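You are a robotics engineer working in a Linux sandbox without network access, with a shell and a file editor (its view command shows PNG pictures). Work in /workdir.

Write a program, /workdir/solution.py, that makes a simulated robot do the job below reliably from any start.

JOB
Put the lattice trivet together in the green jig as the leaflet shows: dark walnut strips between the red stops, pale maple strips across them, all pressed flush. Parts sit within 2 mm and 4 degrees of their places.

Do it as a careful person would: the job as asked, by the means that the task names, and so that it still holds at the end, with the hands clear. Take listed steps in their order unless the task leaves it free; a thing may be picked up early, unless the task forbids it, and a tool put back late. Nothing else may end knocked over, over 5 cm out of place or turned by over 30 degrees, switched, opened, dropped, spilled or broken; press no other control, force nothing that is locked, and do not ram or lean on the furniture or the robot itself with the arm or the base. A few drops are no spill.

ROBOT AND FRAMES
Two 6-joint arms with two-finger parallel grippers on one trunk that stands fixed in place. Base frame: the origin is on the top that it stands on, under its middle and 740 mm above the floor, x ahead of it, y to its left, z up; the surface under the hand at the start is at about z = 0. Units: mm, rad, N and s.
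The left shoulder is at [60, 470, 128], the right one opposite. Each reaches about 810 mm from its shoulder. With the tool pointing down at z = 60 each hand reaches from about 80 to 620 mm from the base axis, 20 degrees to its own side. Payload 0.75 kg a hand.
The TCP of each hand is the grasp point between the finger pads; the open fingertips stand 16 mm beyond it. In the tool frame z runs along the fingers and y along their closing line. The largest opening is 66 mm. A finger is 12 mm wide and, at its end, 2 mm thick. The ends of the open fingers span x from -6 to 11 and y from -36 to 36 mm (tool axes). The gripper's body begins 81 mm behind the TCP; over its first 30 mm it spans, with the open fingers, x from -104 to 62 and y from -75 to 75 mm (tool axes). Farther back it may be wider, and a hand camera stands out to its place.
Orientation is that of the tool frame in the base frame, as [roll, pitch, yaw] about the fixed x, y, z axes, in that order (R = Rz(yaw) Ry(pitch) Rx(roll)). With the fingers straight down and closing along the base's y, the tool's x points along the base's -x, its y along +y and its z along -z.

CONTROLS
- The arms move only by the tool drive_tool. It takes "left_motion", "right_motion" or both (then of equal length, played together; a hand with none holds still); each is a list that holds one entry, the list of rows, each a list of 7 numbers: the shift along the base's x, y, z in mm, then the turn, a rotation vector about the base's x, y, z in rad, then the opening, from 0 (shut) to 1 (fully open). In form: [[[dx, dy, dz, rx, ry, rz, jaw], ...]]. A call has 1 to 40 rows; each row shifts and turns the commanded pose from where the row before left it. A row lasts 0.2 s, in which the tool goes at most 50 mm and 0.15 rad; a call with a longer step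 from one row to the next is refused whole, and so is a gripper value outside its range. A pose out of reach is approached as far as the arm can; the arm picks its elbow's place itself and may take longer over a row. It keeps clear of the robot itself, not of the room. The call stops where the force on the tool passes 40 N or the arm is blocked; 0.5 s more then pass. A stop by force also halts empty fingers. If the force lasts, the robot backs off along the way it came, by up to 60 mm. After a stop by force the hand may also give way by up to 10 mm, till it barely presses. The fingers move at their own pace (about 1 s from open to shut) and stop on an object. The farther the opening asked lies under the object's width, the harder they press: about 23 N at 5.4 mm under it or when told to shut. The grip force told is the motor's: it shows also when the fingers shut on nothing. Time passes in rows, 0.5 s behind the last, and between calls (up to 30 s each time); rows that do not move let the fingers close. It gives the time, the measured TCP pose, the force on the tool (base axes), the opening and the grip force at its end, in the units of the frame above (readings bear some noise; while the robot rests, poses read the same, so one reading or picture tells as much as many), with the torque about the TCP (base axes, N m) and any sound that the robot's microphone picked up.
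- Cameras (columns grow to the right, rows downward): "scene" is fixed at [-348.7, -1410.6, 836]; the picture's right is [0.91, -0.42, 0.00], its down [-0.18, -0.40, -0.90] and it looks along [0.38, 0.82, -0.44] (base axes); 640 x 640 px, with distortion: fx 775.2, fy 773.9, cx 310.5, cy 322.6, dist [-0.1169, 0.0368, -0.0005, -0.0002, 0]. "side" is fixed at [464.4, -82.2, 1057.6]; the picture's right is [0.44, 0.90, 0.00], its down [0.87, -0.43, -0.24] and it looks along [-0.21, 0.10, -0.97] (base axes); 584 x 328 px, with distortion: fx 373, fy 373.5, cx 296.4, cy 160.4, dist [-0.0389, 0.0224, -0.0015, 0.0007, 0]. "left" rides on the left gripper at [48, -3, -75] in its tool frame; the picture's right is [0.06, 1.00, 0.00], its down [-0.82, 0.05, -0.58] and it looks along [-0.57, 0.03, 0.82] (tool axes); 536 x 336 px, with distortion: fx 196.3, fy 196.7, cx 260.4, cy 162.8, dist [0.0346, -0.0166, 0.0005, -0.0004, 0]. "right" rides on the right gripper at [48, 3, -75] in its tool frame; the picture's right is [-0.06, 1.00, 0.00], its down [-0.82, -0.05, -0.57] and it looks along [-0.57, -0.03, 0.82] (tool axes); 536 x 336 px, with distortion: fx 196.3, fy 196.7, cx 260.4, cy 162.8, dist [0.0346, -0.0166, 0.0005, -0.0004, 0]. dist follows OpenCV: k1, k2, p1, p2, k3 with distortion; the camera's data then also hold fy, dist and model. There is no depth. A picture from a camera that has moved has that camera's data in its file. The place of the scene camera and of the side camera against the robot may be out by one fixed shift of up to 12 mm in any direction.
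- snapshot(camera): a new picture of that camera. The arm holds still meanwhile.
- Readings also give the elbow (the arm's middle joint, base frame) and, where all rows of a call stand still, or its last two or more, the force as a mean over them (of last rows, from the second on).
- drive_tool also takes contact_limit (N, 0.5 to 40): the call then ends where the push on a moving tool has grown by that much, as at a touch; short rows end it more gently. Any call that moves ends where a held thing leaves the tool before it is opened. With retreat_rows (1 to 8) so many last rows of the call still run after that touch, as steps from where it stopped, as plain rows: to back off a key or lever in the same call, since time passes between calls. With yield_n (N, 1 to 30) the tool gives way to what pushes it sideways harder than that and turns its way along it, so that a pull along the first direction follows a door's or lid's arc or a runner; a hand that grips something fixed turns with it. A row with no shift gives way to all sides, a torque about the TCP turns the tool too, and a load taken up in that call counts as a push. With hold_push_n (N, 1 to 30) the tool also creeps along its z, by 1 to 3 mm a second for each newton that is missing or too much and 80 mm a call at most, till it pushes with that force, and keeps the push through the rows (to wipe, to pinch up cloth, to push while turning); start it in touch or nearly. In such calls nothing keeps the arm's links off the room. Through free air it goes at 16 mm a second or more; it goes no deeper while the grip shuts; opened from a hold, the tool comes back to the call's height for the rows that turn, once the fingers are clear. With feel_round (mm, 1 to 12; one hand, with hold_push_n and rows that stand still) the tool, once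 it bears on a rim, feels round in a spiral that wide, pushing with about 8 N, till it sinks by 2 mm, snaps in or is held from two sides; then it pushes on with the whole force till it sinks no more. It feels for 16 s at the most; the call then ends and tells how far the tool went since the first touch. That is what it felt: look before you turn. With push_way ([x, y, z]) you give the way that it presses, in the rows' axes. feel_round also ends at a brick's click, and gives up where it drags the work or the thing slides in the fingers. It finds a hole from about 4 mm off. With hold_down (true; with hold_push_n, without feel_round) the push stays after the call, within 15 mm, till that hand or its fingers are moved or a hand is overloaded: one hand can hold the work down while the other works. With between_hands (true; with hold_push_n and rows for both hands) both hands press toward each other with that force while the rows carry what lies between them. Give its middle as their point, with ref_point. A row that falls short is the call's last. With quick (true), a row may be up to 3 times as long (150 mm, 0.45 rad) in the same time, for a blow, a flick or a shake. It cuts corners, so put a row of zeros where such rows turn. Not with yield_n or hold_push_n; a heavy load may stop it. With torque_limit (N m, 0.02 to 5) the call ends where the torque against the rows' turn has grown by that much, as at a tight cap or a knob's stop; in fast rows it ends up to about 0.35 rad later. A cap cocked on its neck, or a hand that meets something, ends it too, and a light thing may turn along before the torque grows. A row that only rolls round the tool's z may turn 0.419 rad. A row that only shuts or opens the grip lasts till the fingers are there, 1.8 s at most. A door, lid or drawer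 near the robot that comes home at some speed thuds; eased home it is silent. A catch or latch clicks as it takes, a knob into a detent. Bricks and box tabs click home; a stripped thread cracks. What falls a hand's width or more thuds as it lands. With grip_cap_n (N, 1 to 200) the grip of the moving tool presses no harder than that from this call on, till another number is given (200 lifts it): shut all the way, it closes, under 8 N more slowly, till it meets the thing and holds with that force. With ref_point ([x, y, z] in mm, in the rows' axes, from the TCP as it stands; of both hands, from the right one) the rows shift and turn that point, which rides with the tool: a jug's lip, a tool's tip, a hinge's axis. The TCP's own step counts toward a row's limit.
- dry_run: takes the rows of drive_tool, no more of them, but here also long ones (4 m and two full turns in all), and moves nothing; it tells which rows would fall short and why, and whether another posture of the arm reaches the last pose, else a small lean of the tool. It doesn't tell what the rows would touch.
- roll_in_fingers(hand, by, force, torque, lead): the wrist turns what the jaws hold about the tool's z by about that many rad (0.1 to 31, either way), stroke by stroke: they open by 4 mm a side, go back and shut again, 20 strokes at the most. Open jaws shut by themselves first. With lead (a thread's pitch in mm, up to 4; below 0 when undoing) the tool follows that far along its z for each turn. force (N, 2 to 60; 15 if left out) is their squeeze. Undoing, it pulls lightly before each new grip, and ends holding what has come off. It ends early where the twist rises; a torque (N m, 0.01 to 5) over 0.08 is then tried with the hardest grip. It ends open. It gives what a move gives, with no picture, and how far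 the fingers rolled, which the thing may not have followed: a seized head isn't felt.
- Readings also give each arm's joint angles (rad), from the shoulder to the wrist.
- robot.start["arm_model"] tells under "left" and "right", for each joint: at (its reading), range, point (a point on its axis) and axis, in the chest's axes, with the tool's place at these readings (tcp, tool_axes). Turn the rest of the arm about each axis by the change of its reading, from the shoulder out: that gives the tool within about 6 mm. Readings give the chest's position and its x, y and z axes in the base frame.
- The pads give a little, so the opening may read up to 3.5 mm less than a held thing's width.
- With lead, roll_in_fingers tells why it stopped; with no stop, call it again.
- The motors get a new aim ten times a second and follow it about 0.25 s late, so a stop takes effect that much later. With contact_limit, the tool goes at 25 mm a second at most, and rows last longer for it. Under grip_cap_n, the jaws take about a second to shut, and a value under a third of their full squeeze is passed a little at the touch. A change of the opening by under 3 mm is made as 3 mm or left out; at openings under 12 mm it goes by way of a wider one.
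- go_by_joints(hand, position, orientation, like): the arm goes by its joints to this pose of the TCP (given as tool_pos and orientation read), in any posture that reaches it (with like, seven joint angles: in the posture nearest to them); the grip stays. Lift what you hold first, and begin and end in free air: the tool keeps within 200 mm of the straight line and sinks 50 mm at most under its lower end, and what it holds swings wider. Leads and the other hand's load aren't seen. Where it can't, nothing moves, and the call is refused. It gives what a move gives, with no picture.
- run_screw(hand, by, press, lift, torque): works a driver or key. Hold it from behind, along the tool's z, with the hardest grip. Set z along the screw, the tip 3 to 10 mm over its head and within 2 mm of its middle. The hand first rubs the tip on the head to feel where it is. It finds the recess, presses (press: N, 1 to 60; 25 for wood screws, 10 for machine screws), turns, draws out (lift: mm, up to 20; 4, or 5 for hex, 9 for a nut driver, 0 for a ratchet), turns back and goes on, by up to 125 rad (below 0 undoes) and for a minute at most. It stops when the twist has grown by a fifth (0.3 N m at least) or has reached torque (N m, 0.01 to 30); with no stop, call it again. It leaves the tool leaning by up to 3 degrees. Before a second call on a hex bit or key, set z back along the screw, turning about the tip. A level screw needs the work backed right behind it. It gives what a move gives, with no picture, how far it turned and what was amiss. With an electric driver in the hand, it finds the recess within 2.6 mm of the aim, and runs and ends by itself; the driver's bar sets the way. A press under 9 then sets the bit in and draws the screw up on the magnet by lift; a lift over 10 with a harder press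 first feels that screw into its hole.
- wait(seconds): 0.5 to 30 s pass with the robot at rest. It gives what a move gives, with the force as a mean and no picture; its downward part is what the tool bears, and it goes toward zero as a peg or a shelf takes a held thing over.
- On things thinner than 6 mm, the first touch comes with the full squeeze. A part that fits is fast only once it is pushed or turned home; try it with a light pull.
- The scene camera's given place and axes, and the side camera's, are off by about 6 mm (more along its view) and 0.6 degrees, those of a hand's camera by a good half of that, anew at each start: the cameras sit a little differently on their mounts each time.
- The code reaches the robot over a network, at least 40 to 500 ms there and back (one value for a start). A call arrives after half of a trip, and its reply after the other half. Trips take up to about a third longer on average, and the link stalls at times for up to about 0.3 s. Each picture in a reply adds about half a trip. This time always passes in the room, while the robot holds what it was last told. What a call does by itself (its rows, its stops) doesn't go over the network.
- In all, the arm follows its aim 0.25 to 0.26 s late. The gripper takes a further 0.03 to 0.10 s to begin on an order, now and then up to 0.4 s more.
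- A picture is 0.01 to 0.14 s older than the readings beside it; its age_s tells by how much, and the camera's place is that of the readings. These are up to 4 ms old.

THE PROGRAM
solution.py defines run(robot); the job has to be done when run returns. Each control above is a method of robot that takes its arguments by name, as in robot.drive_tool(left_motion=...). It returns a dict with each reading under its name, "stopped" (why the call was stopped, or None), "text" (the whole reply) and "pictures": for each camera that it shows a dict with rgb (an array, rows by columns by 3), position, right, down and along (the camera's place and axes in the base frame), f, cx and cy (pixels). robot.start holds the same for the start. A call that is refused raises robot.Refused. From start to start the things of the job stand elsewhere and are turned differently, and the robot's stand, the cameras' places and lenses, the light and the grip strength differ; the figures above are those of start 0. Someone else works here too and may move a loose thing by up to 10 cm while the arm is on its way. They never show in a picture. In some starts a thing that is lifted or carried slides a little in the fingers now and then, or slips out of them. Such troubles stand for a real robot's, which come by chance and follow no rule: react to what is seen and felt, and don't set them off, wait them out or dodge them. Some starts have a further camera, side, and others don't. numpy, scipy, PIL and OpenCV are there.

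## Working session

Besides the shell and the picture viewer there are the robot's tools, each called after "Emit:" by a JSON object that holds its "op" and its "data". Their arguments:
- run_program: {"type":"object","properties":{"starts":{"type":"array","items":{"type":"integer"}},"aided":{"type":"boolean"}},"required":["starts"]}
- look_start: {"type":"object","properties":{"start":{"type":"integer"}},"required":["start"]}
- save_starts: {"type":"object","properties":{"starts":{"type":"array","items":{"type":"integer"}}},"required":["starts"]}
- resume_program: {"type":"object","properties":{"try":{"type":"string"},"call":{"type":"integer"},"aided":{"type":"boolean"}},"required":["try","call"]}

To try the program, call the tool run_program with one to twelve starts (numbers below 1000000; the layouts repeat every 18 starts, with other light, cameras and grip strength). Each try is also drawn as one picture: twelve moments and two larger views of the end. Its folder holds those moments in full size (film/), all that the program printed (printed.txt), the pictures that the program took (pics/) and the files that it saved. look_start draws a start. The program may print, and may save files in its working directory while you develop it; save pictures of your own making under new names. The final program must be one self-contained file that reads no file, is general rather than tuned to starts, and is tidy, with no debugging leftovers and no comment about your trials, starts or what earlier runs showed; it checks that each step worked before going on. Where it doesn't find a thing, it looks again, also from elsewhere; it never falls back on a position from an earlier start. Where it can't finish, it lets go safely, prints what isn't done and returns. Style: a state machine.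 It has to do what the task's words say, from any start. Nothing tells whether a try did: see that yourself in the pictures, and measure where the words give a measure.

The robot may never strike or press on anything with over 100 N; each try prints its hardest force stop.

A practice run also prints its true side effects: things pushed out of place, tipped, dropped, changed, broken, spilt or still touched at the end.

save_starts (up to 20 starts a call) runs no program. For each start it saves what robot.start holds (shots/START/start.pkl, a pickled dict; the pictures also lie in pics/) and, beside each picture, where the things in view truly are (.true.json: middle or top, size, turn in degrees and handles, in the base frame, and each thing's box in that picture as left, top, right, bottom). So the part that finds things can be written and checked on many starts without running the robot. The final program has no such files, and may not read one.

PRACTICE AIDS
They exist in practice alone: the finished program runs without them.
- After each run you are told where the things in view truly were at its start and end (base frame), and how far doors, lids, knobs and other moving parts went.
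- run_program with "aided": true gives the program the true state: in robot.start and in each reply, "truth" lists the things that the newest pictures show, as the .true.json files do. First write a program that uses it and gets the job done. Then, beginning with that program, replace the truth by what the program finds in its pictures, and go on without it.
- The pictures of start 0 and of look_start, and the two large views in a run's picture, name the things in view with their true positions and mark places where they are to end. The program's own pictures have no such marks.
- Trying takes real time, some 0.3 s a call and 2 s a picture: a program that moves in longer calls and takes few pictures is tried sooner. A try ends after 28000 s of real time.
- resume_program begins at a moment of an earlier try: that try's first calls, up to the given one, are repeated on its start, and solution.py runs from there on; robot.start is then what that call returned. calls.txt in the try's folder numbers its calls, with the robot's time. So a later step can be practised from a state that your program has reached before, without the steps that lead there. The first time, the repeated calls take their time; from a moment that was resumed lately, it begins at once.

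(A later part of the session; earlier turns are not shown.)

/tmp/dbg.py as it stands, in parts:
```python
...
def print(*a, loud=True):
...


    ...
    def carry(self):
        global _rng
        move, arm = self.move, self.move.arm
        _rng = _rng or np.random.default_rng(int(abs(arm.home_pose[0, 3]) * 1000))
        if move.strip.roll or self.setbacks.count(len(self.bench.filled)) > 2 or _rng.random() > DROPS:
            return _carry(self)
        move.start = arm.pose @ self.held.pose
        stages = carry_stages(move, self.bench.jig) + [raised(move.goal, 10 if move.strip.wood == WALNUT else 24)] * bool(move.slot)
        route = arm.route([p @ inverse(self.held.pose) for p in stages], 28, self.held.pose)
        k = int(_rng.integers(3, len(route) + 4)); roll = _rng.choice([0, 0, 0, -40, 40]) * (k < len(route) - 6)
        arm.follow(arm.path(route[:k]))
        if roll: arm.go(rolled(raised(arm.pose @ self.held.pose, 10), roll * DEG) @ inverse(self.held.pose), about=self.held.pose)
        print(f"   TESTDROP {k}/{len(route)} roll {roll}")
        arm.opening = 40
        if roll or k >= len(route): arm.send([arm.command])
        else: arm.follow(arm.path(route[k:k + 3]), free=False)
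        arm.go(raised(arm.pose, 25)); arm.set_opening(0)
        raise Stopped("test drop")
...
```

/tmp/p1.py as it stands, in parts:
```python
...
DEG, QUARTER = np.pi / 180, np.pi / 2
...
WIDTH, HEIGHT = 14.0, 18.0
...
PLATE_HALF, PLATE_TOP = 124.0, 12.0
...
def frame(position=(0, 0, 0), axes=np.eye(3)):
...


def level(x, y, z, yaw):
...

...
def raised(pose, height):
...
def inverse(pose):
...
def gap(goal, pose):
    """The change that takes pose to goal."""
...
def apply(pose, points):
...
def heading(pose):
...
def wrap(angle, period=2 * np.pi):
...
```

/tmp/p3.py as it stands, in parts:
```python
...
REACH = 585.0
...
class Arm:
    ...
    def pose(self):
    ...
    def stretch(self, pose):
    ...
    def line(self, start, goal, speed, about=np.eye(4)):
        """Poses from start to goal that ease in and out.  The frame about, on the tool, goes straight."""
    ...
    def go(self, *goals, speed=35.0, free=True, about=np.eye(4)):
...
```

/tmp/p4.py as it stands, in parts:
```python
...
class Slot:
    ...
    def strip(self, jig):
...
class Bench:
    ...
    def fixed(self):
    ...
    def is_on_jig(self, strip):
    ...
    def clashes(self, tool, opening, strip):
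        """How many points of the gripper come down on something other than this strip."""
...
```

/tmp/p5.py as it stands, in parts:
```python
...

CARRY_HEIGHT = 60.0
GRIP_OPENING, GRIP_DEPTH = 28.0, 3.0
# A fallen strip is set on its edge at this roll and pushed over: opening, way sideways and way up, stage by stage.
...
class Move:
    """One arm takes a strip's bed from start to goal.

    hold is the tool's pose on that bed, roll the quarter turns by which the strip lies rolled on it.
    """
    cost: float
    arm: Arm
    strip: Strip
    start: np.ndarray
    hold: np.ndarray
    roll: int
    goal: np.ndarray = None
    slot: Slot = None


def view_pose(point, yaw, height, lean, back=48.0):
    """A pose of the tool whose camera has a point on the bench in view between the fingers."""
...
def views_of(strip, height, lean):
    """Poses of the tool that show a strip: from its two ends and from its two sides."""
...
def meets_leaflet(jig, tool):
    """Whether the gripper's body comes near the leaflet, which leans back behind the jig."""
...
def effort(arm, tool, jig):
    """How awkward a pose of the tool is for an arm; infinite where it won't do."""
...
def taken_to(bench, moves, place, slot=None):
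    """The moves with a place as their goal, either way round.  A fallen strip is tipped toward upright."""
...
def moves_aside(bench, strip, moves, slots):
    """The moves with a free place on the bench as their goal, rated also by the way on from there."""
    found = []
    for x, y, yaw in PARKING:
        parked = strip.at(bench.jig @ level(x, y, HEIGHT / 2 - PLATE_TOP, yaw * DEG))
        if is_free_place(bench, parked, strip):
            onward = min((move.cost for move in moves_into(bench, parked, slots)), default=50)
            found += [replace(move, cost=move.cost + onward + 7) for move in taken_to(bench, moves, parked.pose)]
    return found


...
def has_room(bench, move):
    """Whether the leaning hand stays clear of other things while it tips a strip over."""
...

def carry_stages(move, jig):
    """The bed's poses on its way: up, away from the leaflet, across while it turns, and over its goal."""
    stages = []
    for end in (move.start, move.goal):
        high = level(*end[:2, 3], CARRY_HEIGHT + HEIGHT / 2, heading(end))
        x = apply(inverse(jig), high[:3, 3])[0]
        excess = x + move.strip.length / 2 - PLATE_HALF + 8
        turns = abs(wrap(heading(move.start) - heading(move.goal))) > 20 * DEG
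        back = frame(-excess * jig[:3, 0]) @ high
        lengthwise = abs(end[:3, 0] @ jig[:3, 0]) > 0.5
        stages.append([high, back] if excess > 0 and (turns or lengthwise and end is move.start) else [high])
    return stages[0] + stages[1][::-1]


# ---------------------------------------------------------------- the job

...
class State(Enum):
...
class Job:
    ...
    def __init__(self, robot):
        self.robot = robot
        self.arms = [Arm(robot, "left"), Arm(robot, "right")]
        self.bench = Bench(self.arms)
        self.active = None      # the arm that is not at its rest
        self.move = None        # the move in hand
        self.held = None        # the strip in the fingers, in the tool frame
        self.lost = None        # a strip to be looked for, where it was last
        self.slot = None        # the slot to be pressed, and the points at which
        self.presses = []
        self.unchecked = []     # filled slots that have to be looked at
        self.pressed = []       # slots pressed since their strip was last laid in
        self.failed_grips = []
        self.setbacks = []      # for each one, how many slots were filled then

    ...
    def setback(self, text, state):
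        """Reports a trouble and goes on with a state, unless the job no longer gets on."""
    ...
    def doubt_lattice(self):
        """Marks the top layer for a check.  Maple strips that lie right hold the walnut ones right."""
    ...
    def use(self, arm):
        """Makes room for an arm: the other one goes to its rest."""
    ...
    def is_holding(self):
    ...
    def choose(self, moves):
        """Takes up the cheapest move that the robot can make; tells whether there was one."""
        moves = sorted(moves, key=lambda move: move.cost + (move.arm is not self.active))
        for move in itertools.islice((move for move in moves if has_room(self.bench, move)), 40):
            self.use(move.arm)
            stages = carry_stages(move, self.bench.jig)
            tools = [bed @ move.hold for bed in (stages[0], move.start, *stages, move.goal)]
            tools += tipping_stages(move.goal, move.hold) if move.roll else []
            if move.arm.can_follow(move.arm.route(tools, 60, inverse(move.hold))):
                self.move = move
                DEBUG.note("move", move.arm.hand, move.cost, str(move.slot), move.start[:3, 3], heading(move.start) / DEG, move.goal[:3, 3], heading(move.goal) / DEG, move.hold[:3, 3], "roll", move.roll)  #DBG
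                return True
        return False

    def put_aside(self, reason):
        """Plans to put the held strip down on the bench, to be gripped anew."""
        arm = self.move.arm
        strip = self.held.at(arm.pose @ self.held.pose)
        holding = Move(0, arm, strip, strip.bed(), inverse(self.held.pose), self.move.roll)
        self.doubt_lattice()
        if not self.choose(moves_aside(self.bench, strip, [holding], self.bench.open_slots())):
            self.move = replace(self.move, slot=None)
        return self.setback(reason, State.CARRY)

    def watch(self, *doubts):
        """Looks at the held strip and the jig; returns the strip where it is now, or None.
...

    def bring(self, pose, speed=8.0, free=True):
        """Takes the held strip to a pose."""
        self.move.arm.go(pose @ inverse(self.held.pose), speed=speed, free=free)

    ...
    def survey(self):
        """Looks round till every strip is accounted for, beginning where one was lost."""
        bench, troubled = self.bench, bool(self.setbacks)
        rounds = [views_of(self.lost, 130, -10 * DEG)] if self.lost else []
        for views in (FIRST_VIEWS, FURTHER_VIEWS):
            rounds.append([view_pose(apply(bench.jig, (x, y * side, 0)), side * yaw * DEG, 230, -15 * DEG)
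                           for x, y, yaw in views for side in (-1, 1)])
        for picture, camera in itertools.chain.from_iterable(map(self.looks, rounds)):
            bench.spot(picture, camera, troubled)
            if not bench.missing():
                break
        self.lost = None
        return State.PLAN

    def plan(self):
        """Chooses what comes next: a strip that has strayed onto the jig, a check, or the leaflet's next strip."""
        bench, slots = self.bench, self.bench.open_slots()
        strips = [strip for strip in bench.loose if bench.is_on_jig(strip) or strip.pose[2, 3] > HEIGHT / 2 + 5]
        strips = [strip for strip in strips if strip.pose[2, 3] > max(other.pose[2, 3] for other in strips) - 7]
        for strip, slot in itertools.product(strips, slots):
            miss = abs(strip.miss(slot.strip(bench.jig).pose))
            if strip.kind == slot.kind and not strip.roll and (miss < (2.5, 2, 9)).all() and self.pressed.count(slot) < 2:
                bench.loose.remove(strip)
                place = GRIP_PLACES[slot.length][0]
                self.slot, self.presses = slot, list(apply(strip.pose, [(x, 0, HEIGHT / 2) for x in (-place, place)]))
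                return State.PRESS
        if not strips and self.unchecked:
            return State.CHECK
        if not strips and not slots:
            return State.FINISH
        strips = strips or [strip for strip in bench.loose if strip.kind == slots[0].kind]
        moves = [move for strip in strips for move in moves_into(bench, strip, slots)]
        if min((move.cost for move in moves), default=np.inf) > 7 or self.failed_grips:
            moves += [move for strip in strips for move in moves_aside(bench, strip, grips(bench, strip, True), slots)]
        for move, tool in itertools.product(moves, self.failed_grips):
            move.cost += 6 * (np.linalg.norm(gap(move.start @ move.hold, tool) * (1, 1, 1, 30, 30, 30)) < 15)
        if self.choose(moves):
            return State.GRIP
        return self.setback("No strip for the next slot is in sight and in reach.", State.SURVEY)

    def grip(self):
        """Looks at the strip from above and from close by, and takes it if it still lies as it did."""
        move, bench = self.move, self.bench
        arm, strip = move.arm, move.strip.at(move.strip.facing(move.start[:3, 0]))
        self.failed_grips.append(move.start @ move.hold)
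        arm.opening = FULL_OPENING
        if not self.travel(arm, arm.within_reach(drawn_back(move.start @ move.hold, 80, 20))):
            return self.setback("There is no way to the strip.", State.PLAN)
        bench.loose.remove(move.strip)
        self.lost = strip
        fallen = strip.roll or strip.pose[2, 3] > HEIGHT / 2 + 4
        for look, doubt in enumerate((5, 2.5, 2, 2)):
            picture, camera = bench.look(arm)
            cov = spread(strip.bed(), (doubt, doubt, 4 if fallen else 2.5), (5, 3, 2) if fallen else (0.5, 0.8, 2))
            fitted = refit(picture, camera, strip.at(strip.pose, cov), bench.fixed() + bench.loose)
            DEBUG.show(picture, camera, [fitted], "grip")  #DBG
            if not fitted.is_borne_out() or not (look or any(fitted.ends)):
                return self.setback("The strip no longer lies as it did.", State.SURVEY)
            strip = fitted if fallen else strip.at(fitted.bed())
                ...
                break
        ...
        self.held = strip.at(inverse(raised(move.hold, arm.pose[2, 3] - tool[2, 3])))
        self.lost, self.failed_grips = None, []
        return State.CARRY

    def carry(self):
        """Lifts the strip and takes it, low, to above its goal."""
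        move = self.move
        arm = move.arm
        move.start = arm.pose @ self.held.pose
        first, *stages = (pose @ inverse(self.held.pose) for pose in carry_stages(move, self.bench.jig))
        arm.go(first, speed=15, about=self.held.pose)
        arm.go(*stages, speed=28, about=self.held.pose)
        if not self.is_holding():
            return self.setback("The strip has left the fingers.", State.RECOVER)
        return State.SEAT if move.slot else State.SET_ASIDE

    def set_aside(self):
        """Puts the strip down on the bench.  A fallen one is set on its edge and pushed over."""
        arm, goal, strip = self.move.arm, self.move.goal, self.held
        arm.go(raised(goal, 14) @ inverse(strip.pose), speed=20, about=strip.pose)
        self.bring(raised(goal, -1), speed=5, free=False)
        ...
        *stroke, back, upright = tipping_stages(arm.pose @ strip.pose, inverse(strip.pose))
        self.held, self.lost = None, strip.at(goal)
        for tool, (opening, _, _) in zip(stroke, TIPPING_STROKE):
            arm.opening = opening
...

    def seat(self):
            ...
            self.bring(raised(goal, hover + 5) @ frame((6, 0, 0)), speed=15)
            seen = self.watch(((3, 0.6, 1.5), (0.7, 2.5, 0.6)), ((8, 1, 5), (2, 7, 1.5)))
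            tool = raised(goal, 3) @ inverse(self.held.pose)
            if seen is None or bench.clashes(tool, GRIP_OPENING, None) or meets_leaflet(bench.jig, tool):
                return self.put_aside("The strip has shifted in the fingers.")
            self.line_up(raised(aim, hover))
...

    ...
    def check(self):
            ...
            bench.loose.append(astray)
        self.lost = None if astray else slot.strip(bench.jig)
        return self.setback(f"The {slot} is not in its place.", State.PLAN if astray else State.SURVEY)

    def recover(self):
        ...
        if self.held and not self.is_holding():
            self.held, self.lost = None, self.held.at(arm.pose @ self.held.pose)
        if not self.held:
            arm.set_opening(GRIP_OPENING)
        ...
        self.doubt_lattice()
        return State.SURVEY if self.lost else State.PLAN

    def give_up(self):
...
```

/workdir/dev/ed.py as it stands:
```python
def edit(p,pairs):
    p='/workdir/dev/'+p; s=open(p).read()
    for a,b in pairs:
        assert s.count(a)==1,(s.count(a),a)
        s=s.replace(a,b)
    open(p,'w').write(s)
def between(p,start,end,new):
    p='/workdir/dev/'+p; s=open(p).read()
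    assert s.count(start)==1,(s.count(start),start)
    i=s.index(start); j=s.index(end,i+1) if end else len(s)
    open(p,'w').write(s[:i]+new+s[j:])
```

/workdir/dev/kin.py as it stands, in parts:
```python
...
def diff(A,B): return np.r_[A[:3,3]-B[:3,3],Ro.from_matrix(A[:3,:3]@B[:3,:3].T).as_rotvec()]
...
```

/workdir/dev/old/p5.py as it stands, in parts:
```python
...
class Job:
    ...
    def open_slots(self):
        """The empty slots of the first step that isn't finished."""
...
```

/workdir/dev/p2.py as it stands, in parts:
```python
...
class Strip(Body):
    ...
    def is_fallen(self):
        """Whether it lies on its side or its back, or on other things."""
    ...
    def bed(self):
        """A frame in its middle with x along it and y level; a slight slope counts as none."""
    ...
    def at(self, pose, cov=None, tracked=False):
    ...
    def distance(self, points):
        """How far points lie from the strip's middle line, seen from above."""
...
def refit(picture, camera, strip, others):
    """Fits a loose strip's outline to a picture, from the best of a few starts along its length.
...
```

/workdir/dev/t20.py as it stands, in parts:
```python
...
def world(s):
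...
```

View /workdir/tmp/a.png

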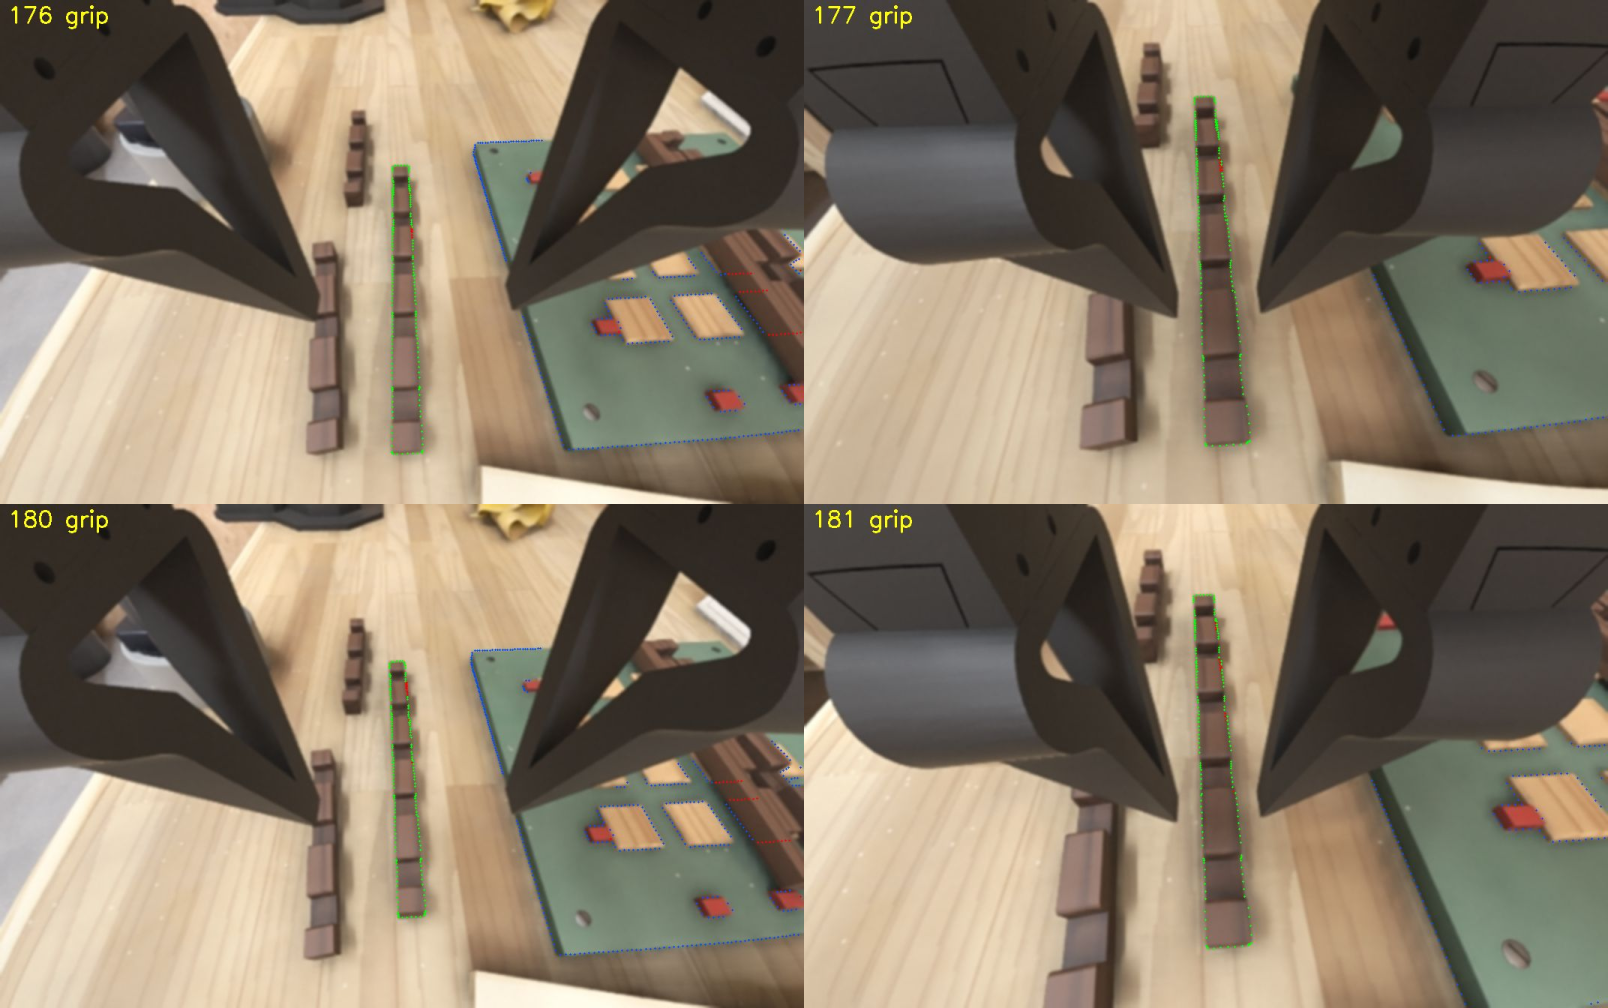

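```bash
cd /workdir/dev; export OMP_NUM_THREADS=1; cat > /tmp/e.py <<'EOF'
exec(open('/workdir/dev/ed.py').read())
between('p5.py','def carry_stages(','# ---------------------------------------------------------------- the job','''def routed(bench, move):
    """The move with each of its ways: straight, and by the lane on either side of the jig.

    A strip that slides in the fingers hangs down at its far end.  That does no harm while it passes along
    the walnut strips, so it should turn and go across them in a lane, and there keep back from the leaflet.
    """
    jig, half = bench.jig, move.strip.length / 2
    ends = [inverse(jig) @ level(*end[:2, 3], CARRY_HEIGHT, heading(end)) for end in (move.start, move.goal)]
    turns = abs(wrap(heading(move.start) - heading(move.goal))) > 20 * DEG
    for side in (0, -1, 1):
        halves = []
        for end in ends:
            out = side * max(0, LANE + half * max(turns, abs(end[1, 0])) - side * end[1, 3])
            back = max(0, end[0, 3] + half - PLATE_HALF + 8) * (turns or end is ends[0] and abs(end[0, 0]) > 0.5)
            halves.append([jig @ frame(shift) @ end for shift in dict.fromkeys([(0, 0, 0), (0, out, 0), (-back, out, 0)])])
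        way = halves[0] + halves[1][::-1]
        yield replace(move, way=way, cost=move.cost + way_cost(bench, move, way) + (bool(move.slot) and not side))


def way_cost(bench, move, way):
    """Rates a way by its length, by the arm's effort and by how far the strip sweeps across the lattice."""
    tools = [bed @ move.hold for bed in way]
    passed = [tool for one, other in zip(tools, tools[1:]) for tool in move.arm.line(one, other, 30, inverse(move.hold))]
    beds = [way[0]] + [tool @ inverse(move.hold) for tool in passed]
    lines = np.array([move.strip.at(bed).line() for bed in beds])
    x, y, _ = np.moveaxis(apply(inverse(bench.jig), lines), -1, 0)
    if ((x > np.maximum(PLATE_HALF + 30, x[0].max() + 5)) & (abs(y) < 230)).any():
        return np.inf
    over = np.zeros(x.shape, bool)
    for slot in bench.filled:
        over |= slot.strip(bench.jig).distance(lines) < WIDTH
    sweep = (abs(np.diff(x, axis=0)) * (over[1:] | over[:-1])).max(1).sum()
    length = np.linalg.norm(np.diff(lines.mean(1), axis=0), axis=1).sum()
    return length / 200 + sweep / 12 + max(effort(move.arm, tool, bench.jig) for tool in passed) / 3


''')
edit('p5.py',[('CARRY_HEIGHT = 60.0\n','CARRY_HEIGHT, LANE = 69.0, PLATE_HALF + 12\n'),
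('''    slot: Slot = None

''','''    slot: Slot = None
    way: list = None

'''),
('''    """One arm takes a strip's bed from start to goal.
''','''    """One arm takes a strip's bed from start to goal, by a way of poses at carrying height.
'''),
('''            found += [replace(move, cost=move.cost + onward + 7) for move in taken_to(bench, moves, parked.pose)]''',
'''            extra = 5 + onward + np.linalg.norm(gap(parked.pose, strip.pose)[:2]) / 100
            found += [replace(move, cost=move.cost + extra) for move in taken_to(bench, moves, parked.pose)]'''),
('''        self.lost = None        # a strip to be looked for, where it was last
''','''        self.lost = []          # strips to be looked for, where they were last
'''),
('''        moves = sorted(moves, key=lambda move: move.cost + (move.arm is not self.active))
        for move in itertools.islice((move for move in moves if has_room(self.bench, move)), 40):
            self.use(move.arm)
            stages = carry_stages(move, self.bench.jig)
            tools = [bed @ move.hold for bed in (stages[0], move.start, *stages, move.goal)]
''','''        def cost(move):
            return move.cost + (move.arm is not self.active)

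        roomy = itertools.islice((move for move in sorted(moves, key=cost) if has_room(self.bench, move)), 40)
        moves = [each for move in roomy for each in routed(self.bench, move) if each.cost < np.inf]
        for move in sorted(moves, key=cost):
            self.use(move.arm)
            tools = [bed @ move.hold for bed in (move.way[0], move.start, *move.way, move.goal)]
'''),
('''"roll", move.roll)  #DBG''','''"roll", move.roll, "way", [apply(inverse(self.bench.jig), w[:3, 3])[:2].round().tolist() for w in move.way])  #DBG'''),
('''            self.move = replace(self.move, slot=None)
''','''            self.move = replace(self.move, slot=None, way=[raised(self.move.goal, 45)])
'''),
('''    def bring(self, pose, speed=8.0, free=True):''','''    def is_ready_to_seat(self):
        """Looks how the strip lies in the fingers; tells whether it can go into its slot like that."""
        move, bench = self.move, self.bench
        if self.watch(((3, 0.6, 1.5), (0.7, 2.5, 0.6)), ((8, 1, 5), (2, 7, 1.5))) is None:
            return False
        tool = raised(move.goal, 3) @ inverse(self.held.pose)
        return (np.linalg.norm(gap(self.held.pose, inverse(move.hold))[3:]) < 12 * DEG and move.arm.stretch(tool) < REACH
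                and not bench.clashes(tool, GRIP_OPENING, None) and not meets_leaflet(bench.jig, tool))

    def bring(self, pose, speed=8.0, free=True):'''),
('''        rounds = [views_of(self.lost, 130, -10 * DEG)] if self.lost else []
''','''        rounds = [views_of(strip, 130, -10 * DEG) for strip in self.lost]
'''),
('''        self.lost = None
        return State.PLAN
''','''        self.lost = []
        return State.PLAN
'''),
('''        """Chooses what comes next: a strip that has strayed onto the jig, a check, or the leaflet's next strip."""
        bench, slots = self.bench, self.bench.open_slots()
''','''        """Chooses what comes next: a search, a strip that has strayed onto the jig, a check, or the next strip."""
        if self.lost:
            return State.CHECK if self.unchecked else State.SURVEY
        bench, slots = self.bench, self.bench.open_slots()
'''),
('''        self.lost = strip
        fallen = strip.roll or strip.pose[2, 3] > HEIGHT / 2 + 4
''','''        self.lost, fallen = [strip], strip.is_fallen()
'''),
('''            fitted = refit(picture, camera, strip.at(strip.pose, cov), bench.fixed() + bench.loose)
''','''            expected = strip.pose if fallen else level(*strip.pose[:2, 3], HEIGHT / 2, heading(strip.pose))
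            fitted = refit(picture, camera, strip.at(expected, cov), bench.fixed() + bench.loose)
'''),
('''        self.lost, self.failed_grips = None, []
''','''        self.lost, self.failed_grips = [], []
        if bench.is_on_jig(strip):
            self.doubt_lattice()
'''),
('''        self.held, self.lost = None, strip.at(goal)
''','''        self.held, self.lost = None, [strip.at(goal)]
'''),
('''            seen = self.watch(((3, 0.6, 1.5), (0.7, 2.5, 0.6)), ((8, 1, 5), (2, 7, 1.5)))
            tool = raised(goal, 3) @ inverse(self.held.pose)
            if seen is None or bench.clashes(tool, GRIP_OPENING, None) or meets_leaflet(bench.jig, tool):
''','''            if not self.is_ready_to_seat():
'''),
('''        self.lost = None if astray else slot.strip(bench.jig)
        return self.setback(f"The {slot} is not in its place.", State.PLAN if astray else State.SURVEY)
''','''        else:
            self.lost.append(slot.strip(bench.jig))
        return self.setback(f"The {slot} is not in its place.", State.PLAN)
'''),
('''            self.held, self.lost = None, self.held.at(arm.pose @ self.held.pose)
''','''            self.held, self.lost = None, [self.held.at(arm.pose @ self.held.pose)]
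'''),
('''        return State.SURVEY if self.lost else State.PLAN
''','''        return State.PLAN
'''),
])
between('p5.py','    def carry(self):','    def set_aside(self):','''    def carry(self):
        """Lifts the strip and takes it, low, to above its goal; looks at it before the last leg to a slot."""
        move, held = self.move, self.held.pose
        first, *tools = (bed @ inverse(held) for bed in move.way)
        move.arm.go(first, speed=15, about=held)
        if tools[:-1]:
            move.arm.go(*tools[:-1], speed=28, about=held)
        if move.slot and self.is_holding() and not self.is_ready_to_seat():
            return self.put_aside("The strip has shifted in the fingers.")
        if self.is_holding():
            self.bring(move.way[-1], speed=28)
        if not self.is_holding():
            return self.setback("The strip has left the fingers.", State.RECOVER)
        return State.SEAT if move.slot else State.SET_ASIDE

''')
EOF
python /tmp/e.py; grep -n "def line" -A 9 p3.py | head -3
cat > t23.py <<'EOF'
__name__='x'; exec(open('/workdir/dev/t20.py').read())
for s in range(18):
    job,strips=world(s); b=job.bench; b.loose=strips; out=[]; t=time.time()
    job.use=lambda arm:setattr(job,'active',arm)
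    for a in job.arms: a.can_follow=lambda p:True
    for k in range(16):
        st=job.plan()
        if st is not State.GRIP: break
        m=job.move; b.loose.remove(m.strip)
        y=apply(inverse(b.jig),m.way[-2][:3,3])[1]; lane=abs(abs(y)-136)<2 or abs(abs(y)-136-m.strip.length/2)<2
        out.append(f'{m.arm.hand[0]}{m.cost:.0f}'+('' if m.slot else '*')+('' if lane or not m.slot else 'D'))
        if m.slot: b.filled.append(m.slot)
        else: b.loose.append(m.strip.at(m.goal))
    print(s,st.name,len(strips),' '.join(out),round(time.time()-t,1))
EOF
cat util.py | head -20; python t23.py
```

```text
126:    def line(self, start, goal, speed, about=np.eye(4)):
127-        """Poses from start to goal that ease in and out.  The frame about, on the tool, goes straight."""
128-        turn = self.twist(goal) + self.bearing(goal[:3, 3]) - self.twist(start) - self.bearing(start[:3, 3])
import pickle, time, sys, os
_d=os.path.dirname(os.path.abspath(__file__))
for f in ('p1','p2','p3','p4','p5'):
    if os.path.exists(f'{_d}/{f}.py'): exec(compile(open(f'{_d}/{f}.py').read(),f'{_d}/{f}.py','exec'),globals())
np.set_printoptions(precision=2,suppress=True,linewidth=200)
def rpose(r,h): return frame(r[h+'_tool_pos'],Rotation.from_euler('xyz',r[h+'_orientation']).as_matrix())
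def draw(pic,cam,bodies,k=2,blockers=()):
    im=cv2.resize(pic.rgb[:,:,::-1].astype(np.uint8),None,fx=k,fy=k,interpolation=cv2.INTER_CUBIC)
    m=cv2.resize(pic.free,None,fx=k,fy=k,interpolation=cv2.INTER_NEAREST)==0; im[m]=im[m]*0.7+np.array([60,0,0])
    for b in bodies:
        i,px,n,kk,w=visible_edges(pic,cam,b,[*bodies,*blockers])
        if not len(i): continue
        t,f=pic.find_edges(px,n,kk,2.5); ok=f&(np.linalg.norm(t-px,axis=1)<1)
        for p,o in zip(px,ok): cv2.circle(im,tuple(np.rint((p+.5)*k-.5).astype(int)),1 if k>1 else 0,(255,80,0) if o else (0,0,255),-1)
    return np.ascontiguousarray(im[::-1,::-1])
def sheet(ims,n,name):
    ims=list(ims); ims+=[ims[0]*0]*(-len(ims)%n); cv2.imwrite(name,np.vstack([np.hstack(ims[i:i+n]) for i in range(0,len(ims),n)]))
class DEBUG:
    look=show=staticmethod(lambda *a,**k:None)Traceback (most recent call last):
  File "/workdir/dev/t23.py", line 7, in <module>
    st=job.plan()
  File "/workdir/dev/p5.py", line 437, in plan
    if self.choose(moves):
       ~~~~~~~~~~~^^^^^^^
  File "/workdir/dev/p5.py", line 297, in choose
    DEBUG.note("move", move.arm.hand, move.cost, str(move.slot), move.start[:3, 3], heading(move.start) / DEG, move.goal[:3, 3], heading(move.goal) / DEG, move.hold[:3, 3], "roll", move.roll, "way", [apply(inverse(self.bench.jig), w[:3, 3])[:2].round().tolist() for w in move.way])  #DBG
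    ^^^^^^^^^^
AttributeError: type object 'DEBUG' has no attribute 'note'
```

```bash
cd /workdir/dev; export OMP_NUM_THREADS=1; sed -i 's/look=show=staticmethod/look=show=note=staticmethod/' util.py; cat > /tmp/e.py <<'EOF'
exec(open('/workdir/dev/ed.py').read())
between('p5.py','    def carry(self):','    def set_aside(self):','''    def carry(self):
        """Lifts the strip and takes it, low, to above its goal; looks at it before the last leg to a slot."""
        move, held = self.move, self.held.pose
        arm = move.arm
        arm.go(aloft(arm.pose @ held) @ inverse(held), speed=15, about=held)
        if move.way[1:-1]:
            arm.go(*(bed @ inverse(held) for bed in move.way[1:-1]), speed=28, about=held)
        if self.is_holding():
            if move.slot and not self.is_ready_to_seat():
                return self.put_aside("The strip has shifted in the fingers.")
            arm.go(move.way[-1] @ inverse(self.held.pose), speed=28, about=self.held.pose)
        if not self.is_holding():
            return self.setback("The strip has left the fingers.", State.RECOVER)
        return State.SEAT if move.slot else State.SET_ASIDE

''')
edit('p5.py',[('''def routed(bench, move):''','''def aloft(bed):
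    return level(*bed[:2, 3], CARRY_HEIGHT, heading(bed))


def routed(bench, move):'''),
('''[inverse(jig) @ level(*end[:2, 3], CARRY_HEIGHT, heading(end)) for end in (move.start, move.goal)]''','''[inverse(jig) @ aloft(end) for end in (move.start, move.goal)]'''),
('way=[raised(self.move.goal, 45)]','way=[aloft(self.move.goal)]')])
EOF
python /tmp/e.py; python t23.py
```

```text
0 FINISH 0 l1 l3 l4 l2 l11 r1 r2 r6 r1 r13* l2 4.6
1 FINISH 0 l2 l2 l4 l2 l12 r1 r2 r6 r1 r12* l2 4.1
2 FINISH 0 l1 l2 l2 l1 l4 r1 r2 r5 r1 r9 2.9
3 FINISH 0 r7D l8 l8* r5 l8* r2D l11* r6 r1 r2 r5 r1 r4 5.4
4 FINISH 0 r2D l7* r4 l8* r5 r9 l7* r5 r1 r1 r2 r1 r3 5.0
5 FINISH 0 l1 l2 l3 l1 l8 r2 r7 r10* l3 r2 r11* l3 4.6
6 FINISH 0 l2 l3 l3 l2 l8 r1 r3 r5 r1 r3 2.6
7 FINISH 0 l1 l2 l3 l1 l8 r2 r7 r9* l5 r2 r11* l3 5.0
8 FINISH 0 l2 l2 l3 l1 l8 r2 r8 r9* l4 r1 r10* l3 4.8
9 FINISH 0 l2 l4 l5 l4 l12* r5 r1 r5 r6 r1 r5 3.3
10 FINISH 0 l4 l4 l6 l5 l9* r5 r1 r3 r5 r1 r2 3.5
11 FINISH 0 l2 l4 l4 l4 l11* r5 r1 r5 r5 r1 r5 3.6
12 FINISH 0 l2 l4 l4 l4 l11* r5 r1 r1 r4 r1 r5 3.4
13 FINISH 0 l1 l2 l3 l2 l9 r1 r1 r4 r1 r11* l2 3.4
14 FINISH 0 l2 l3 l5 l3 l10* r5 r1 r2 r4 r1 r9 3.7
15 FINISH 0 l2 l3 l3 l2 l8 r1 r4 r4 r1 r6 3.3
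16 FINISH 0 r4D l8* r6D l8* r6 l7* r2D l9* r5 r1 r2 r2 r1 r4 6.2
17 FINISH 0 l1 l1 l2 l1 l11 r1 r1 r4 r1 r11 4.1
```

```bash
cd /workdir/dev; export OMP_NUM_THREADS=1; cat > /tmp/e.py <<'EOF'
exec(open('/workdir/dev/ed.py').read())
edit('p5.py',[('extra = 5 + onward + np.linalg.norm(gap(parked.pose, strip.pose)[:2]) / 100','extra = 7 + onward + np.linalg.norm(gap(parked.pose, strip.pose)[:2]) / 150')])
edit('dbg.py',[('''        move.start = arm.pose @ self.held.pose
        stages = carry_stages(move, self.bench.jig) + ''','''        stages = [aloft(arm.pose @ self.held.pose), *move.way[1:]] + ''')])
EOF
python /tmp/e.py; python t23.py; ./build.sh; cat lg.sh
```

```text
0 FINISH 0 l1 l3 l4 l2 l11 r1 r2 r6 r1 r14* l2 4.5
1 FINISH 0 l2 l2 l4 l2 l12 r1 r2 r6 r1 r12* l2 4.3
2 FINISH 0 l1 l2 l2 l1 l4 r1 r2 r5 r1 r9 3.2
3 FINISH 0 r7D l8 l9* r5 l10* r2D l12* r6 r1 r2 r5 r1 r4 5.7
4 FINISH 0 r2D l9* r4 l9* r5 r9 l9* r5 r1 r1 r2 r1 r3 4.6
5 FINISH 0 l1 l2 l3 l1 l8 r2 r7 r11* l3 r2 r12* l3 4.3
6 FINISH 0 l2 l3 l3 l2 l8 r1 r3 r5 r1 r3 2.3
7 FINISH 0 l1 l2 l3 l1 l8 r2 r7 r10* l5 r2 r11* l3 4.3
8 FINISH 0 l2 l2 l3 l1 l8 r2 r8 r10* l4 r1 r11* l3 4.3
9 FINISH 0 l2 l4 l5 l4 l12* r5 r1 r5 r6 r1 r5 2.9
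10 FINISH 0 l4 l4 l6 l5 l10* r5 r1 r3 r5 r1 r2 3.4
11 FINISH 0 l2 l4 l4 l4 l12* r5 r1 r5 r5 r1 r5 3.2
12 FINISH 0 l2 l4 l4 l4 l12* r5 r1 r1 r4 r1 r5 3.1
13 FINISH 0 l1 l2 l3 l2 l9 r1 r1 r4 r1 r12* l2 3.4
14 FINISH 0 l2 l3 l5 l3 l11* r5 r1 r2 r4 r1 r9 3.3
15 FINISH 0 l2 l3 l3 l2 l8 r1 r4 r4 r1 r6 3.0
16 FINISH 0 r4D l10* r6D l10* r6 l8* r2D l10* r5 r1 r2 r2 r1 r4 5.8
17 FINISH 0 l1 l1 l2 l1 l11 r1 r1 r4 r1 r11 3.9
1822 ../solution.py
#!/bin/bash
# lg.sh RUN pattern nth before after
f=/workdir/runs/$1/log.txt
n=$(grep -n -- "$2" $f | sed -n ${3:-1}p | cut -d: -f1)
a=$((n-${4:-10})); [ $a -lt 1 ] && a=1
sed -n "$a,$((n+${5:-10}))p" $f | sed -E 's/ +/ /g; s/\[ /[/g; s/\.0([] ,])/\1/g; s/walnut/W/; s/maple/M/' | cut -c1-${W:-170}
```

Emit:
{"op": "run_program", "data": {"starts": [39,23,21,34], "aided": true}}

```text
start 39: the program ran to its end; ended at 786 s after 534 calls; force stops 0; side effects: none; picture: runs/022_start39/film.png
truly, at the start (base frame, mm): long walnut strip middle [366.0, 39.0, 9.0], turned 0.0 degrees; long walnut strip middle [403.0, 137.0, 9.0], turned -1.0 degrees; long walnut strip middle [333.0, 191.0, 9.0], turned 3.0 degrees; short walnut strip middle [393.0, 89.0, 9.0], turned -6.0 degrees; short walnut strip middle [478.0, 258.0, 9.0], turned -1.0 degrees; long maple strip middle [301.0, -275.0, 9.0], turned -11.0 degrees; long maple strip middle [344.0, -386.0, 9.0], turned -2.0 degrees; long maple strip middle [407.0, -451.0, 9.0], turned -12.0 degrees; short maple strip middle [302.0, -347.0, 9.0], turned 2.0 degrees; short maple strip middle [417.0, -584.0, 9.0], turned -143.0 degrees; leaflet middle [622.0, -125.0, 133.0], turned -90.0 degrees; buffing cloth middle [390.0, 415.0, 21.0], its own corners [[401.0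, 412.0, 1.0], [413.0, 489.0, 1.0], [317.0, 429.0, 1.0], [355.0, 295.0, 10.0]], 19% lying open
truly, at the end (base frame, mm): long walnut strip middle [371.0, -120.0, 21.0], turned 90.0 degrees; long walnut strip middle [413.0, -120.0, 21.0], turned -90.0 degrees; long walnut strip middle [329.0, -120.0, 21.0], turned -90.0 degrees; short walnut strip middle [287.0, -120.0, 21.0], turned -90.0 degrees; short walnut strip middle [455.0, -120.0, 21.0], turned -90.0 degrees; long maple strip middle [371.0, -162.0, 21.0], turned 0.0 degrees; long maple strip middle [371.0, -120.0, 21.0], turned 0.0 degrees; long maple strip middle [371.0, -78.0, 21.0], turned 0.0 degrees; short maple strip middle [371.0, -204.0, 21.0], turned 0.0 degrees; short maple strip middle [371.0, -36.0, 21.0], turned 180.0 degrees; buffing cloth middle [390.0, 415.0, 21.0], its own corners [[401.0, 412.0, 1.0], [413.0, 489.0, 1.0], [317.0, 429.0, 1.0], [355.0, 295.0, 10.0]], 19% lying open; cork rubbing block middle [516.0, 760.0, 25.0], turned -70.0 degrees; tread board middle [246.0, -836.0, 9.0], turned -1.0 degrees
All ten strips lie flush in their places.

start 23: the program ran to its end; ended at 691 s after 504 calls; force stops 0; side effects: none; picture: runs/022_start23/film.png
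truly, at the start (base frame, mm): long walnut strip middle [384.0, 206.0, 9.0], turned 177.0 degrees; long walnut strip middle [360.0, 293.0, 9.0], turned 1.0 degrees; long walnut strip middle [428.0, 348.0, 9.0], turned 0.0 degrees; short walnut strip middle [334.0, 257.0, 9.0], turned -4.0 degrees; short walnut strip middle [433.0, 434.0, 9.0], turned 10.0 degrees; long maple strip middle [367.0, -134.0, 9.0], turned 0.0 degrees; long maple strip middle [381.0, -220.0, 9.0], turned -4.0 degrees; long maple strip middle [348.0, -301.0, 9.0], turned -4.0 degrees; short maple strip middle [457.0, -181.0, 9.0], turned 0.0 degrees; short maple strip middle [363.0, -406.0, 9.0], turned -24.0 degrees; leaflet middle [627.0, 73.0, 133.0], turned -91.0 degrees
truly, at the end (base frame, mm): long walnut strip middle [413.0, 30.0, 21.0], turned 90.0 degrees; long walnut strip middle [371.0, 30.0, 21.0], turned -90.0 degrees; long walnut strip middle [329.0, 30.0, 21.0], turned -90.0 degrees; short walnut strip middle [287.0, 30.0, 21.0], turned -90.0 degrees; short walnut strip middle [455.0, 30.0, 21.0], turned -90.0 degrees; long maple strip middle [371.0, -12.0, 21.0], turned 0.0 degrees; long maple strip middle [371.0, 30.0, 21.0], turned 0.0 degrees; long maple strip middle [371.0, 72.0, 21.0], turned 180.0 degrees; short maple strip middle [371.0, -54.0, 21.0], turned 0.0 degrees; short maple strip middle [371.0, 115.0, 21.0], turned 180.0 degrees; buffing cloth middle [390.0, 565.0, 21.0], its own corners [[401.0, 562.0, 1.0], [413.0, 639.0, 1.0], [317.0, 579.0, 1.0], [355.0, 445.0, 10.0]], 19% lying open; tread board middle [246.0, -686.0, 9.0], turned -1.0 degrees; leg board middle [301.0, -855.0, 60.0], turned -92.0 degrees
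The strip no longer lies as it did.
The strip has shifted in the fingers.
All ten strips lie flush in their places.

start 21: the program ran to its end; ended at 739 s after 546 calls; force stops 0; side effects: none; picture: runs/022_start21/film.png
truly, at the start (base frame, mm): long walnut strip middle [366.0, 39.0, 9.0], turned 0.0 degrees; long walnut strip middle [403.0, 137.0, 9.0], turned -1.0 degrees; long walnut strip middle [333.0, 191.0, 9.0], turned 3.0 degrees; short walnut strip middle [393.0, 90.0, 9.0], turned -6.0 degrees; short walnut strip middle [478.0, 258.0, 9.0], turned -1.0 degrees; long maple strip middle [301.0, -275.0, 9.0], turned -11.0 degrees; long maple strip middle [345.0, -386.0, 9.0], turned -2.0 degrees; long maple strip middle [407.0, -451.0, 9.0], turned -12.0 degrees; short maple strip middle [302.0, -347.0, 9.0], turned 2.0 degrees; short maple strip middle [418.0, -583.0, 9.0], turned -143.0 degrees; leaflet middle [622.0, -125.0, 133.0], turned -90.0 degrees; buffing cloth middle [390.0, 415.0, 21.0], its own corners [[401.0, 412.0, 1.0], [413.0, 489.0, 1.0], [316.0, 429.0, 1.0], [355.0, 295.0, 10.0]], 19% lying open
truly, at the end (base frame, mm): long walnut strip middle [371.0, -120.0, 21.0], turned -90.0 degrees; long walnut strip middle [413.0, -120.0, 21.0], turned -90.0 degrees; long walnut strip middle [329.0, -120.0, 21.0], turned -90.0 degrees; short walnut strip middle [287.0, -120.0, 21.0], turned -90.0 degrees; short walnut strip middle [455.0, -120.0, 21.0], turned -90.0 degrees; long maple strip middle [371.0, -162.0, 21.0], turned 0.0 degrees; long maple strip middle [371.0, -120.0, 21.0], turned 0.0 degrees; long maple strip middle [371.0, -78.0, 21.0], turned 0.0 degrees; short maple strip middle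 [371.0, -204.0, 21.0], turned 0.0 degrees; short maple strip middle [371.0, -36.0, 21.0], turned -180.0 degrees; buffing cloth middle [390.0, 415.0, 21.0], its own corners [[401.0, 412.0, 1.0], [413.0, 489.0, 1.0], [316.0, 429.0, 1.0], [355.0, 295.0, 10.0]], 19% lying open; cork rubbing block middle [516.0, 760.0, 25.0], turned -70.0 degrees; tread board middle [246.0, -836.0, 9.0], turned 0.0 degrees
The strip no longer lies as it did.
The strip no longer lies as it did.
All ten strips lie flush in their places.

start 34: the program ran to its end; ended at 834 s after 378 calls; force stops 0; side effects: none; picture: runs/022_start34/film.png
truly, at the start (base frame, mm): long walnut strip middle [317.0, 37.0, 9.0], turned 8.0 degrees; long walnut strip middle [380.0, 133.0, 9.0], turned 3.0 degrees; long walnut strip middle [355.0, 185.0, 9.0], turned -3.0 degrees; short walnut strip middle [292.0, 87.0, 9.0], turned 2.0 degrees; short walnut strip middle [284.0, 255.0, 9.0], turned 15.0 degrees; long maple strip middle [348.0, -288.0, 9.0], turned 1.0 degrees; long maple strip middle [475.0, -381.0, 9.0], turned 2.0 degrees; long maple strip middle [348.0, -434.0, 9.0], turned 11.0 degrees; short maple strip middle [303.0, -336.0, 9.0], turned -2.0 degrees; short maple strip middle [486.0, -545.0, 9.0], turned 7.0 degrees; leaflet middle [623.0, -54.0, 133.0], turned -92.0 degrees; buffing cloth middle [390.0, 415.0, 21.0], its own corners [[401.0, 412.0, 1.0], [413.0, 489.0, 1.0], [316.0, 429.0, 1.0], [355.0, 295.0, 10.0]], 19% lying open
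truly, at the end (base frame, mm): long walnut strip middle [317.0, 37.0, 9.0], turned 8.0 degrees; long walnut strip middle [329.0, -120.0, 21.0], turned -90.0 degrees; long walnut strip middle [371.0, -120.0, 21.0], turned -90.0 degrees; short walnut strip middle [309.0, 87.0, 9.0], turned 0.0 degrees; short walnut strip middle [284.0, 255.0, 9.0], turned 15.0 degrees; long maple strip middle [348.0, -288.0, 9.0], turned 1.0 degrees; long maple strip middle [475.0, -381.0, 9.0], turned 2.0 degrees; long maple strip middle [348.0, -434.0, 9.0], turned 11.0 degrees; short maple strip middle [303.0, -336.0, 9.0], turned -2.0 degrees; short maple strip middle [486.0, -545.0, 9.0], turned 7.0 degrees; buffing cloth middle [390.0, 415.0, 21.0], its own corners [[401.0, 412.0, 1.0], [413.0, 489.0, 1.0], [316.0, 429.0, 1.0], [355.0, 295.0, 10.0]], 19% lying open; cork rubbing block middle [516.0, 760.0, 25.0], turned -70.0 degrees; tread board middle [246.0, -836.0, 9.0], turned 0.0 degrees
No strip for the next slot is in sight and in reach.
The strip no longer lies as it did.
The strip no longer lies as it did.
The strip no longer lies as it did.
The strip no longer lies as it did.
The strip no longer lies as it did.
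The strip no longer lies as it did.
The strip no longer lies as it did.
The strip no longer lies as it did.
The strip no longer lies as it did.
The strip no longer lies as it did.
Not done: the long walnut strip in row +1.
Not done: the short walnut strip in row -2.
Not done: the short walnut strip in row +2.
Not done: the long maple strip in row +0.
Not done: the long maple strip in row -1.
Not done: the long maple strip in row +1.
Not done: the short maple strip in row -2.
Not done: the short maple strip in row +2.
```

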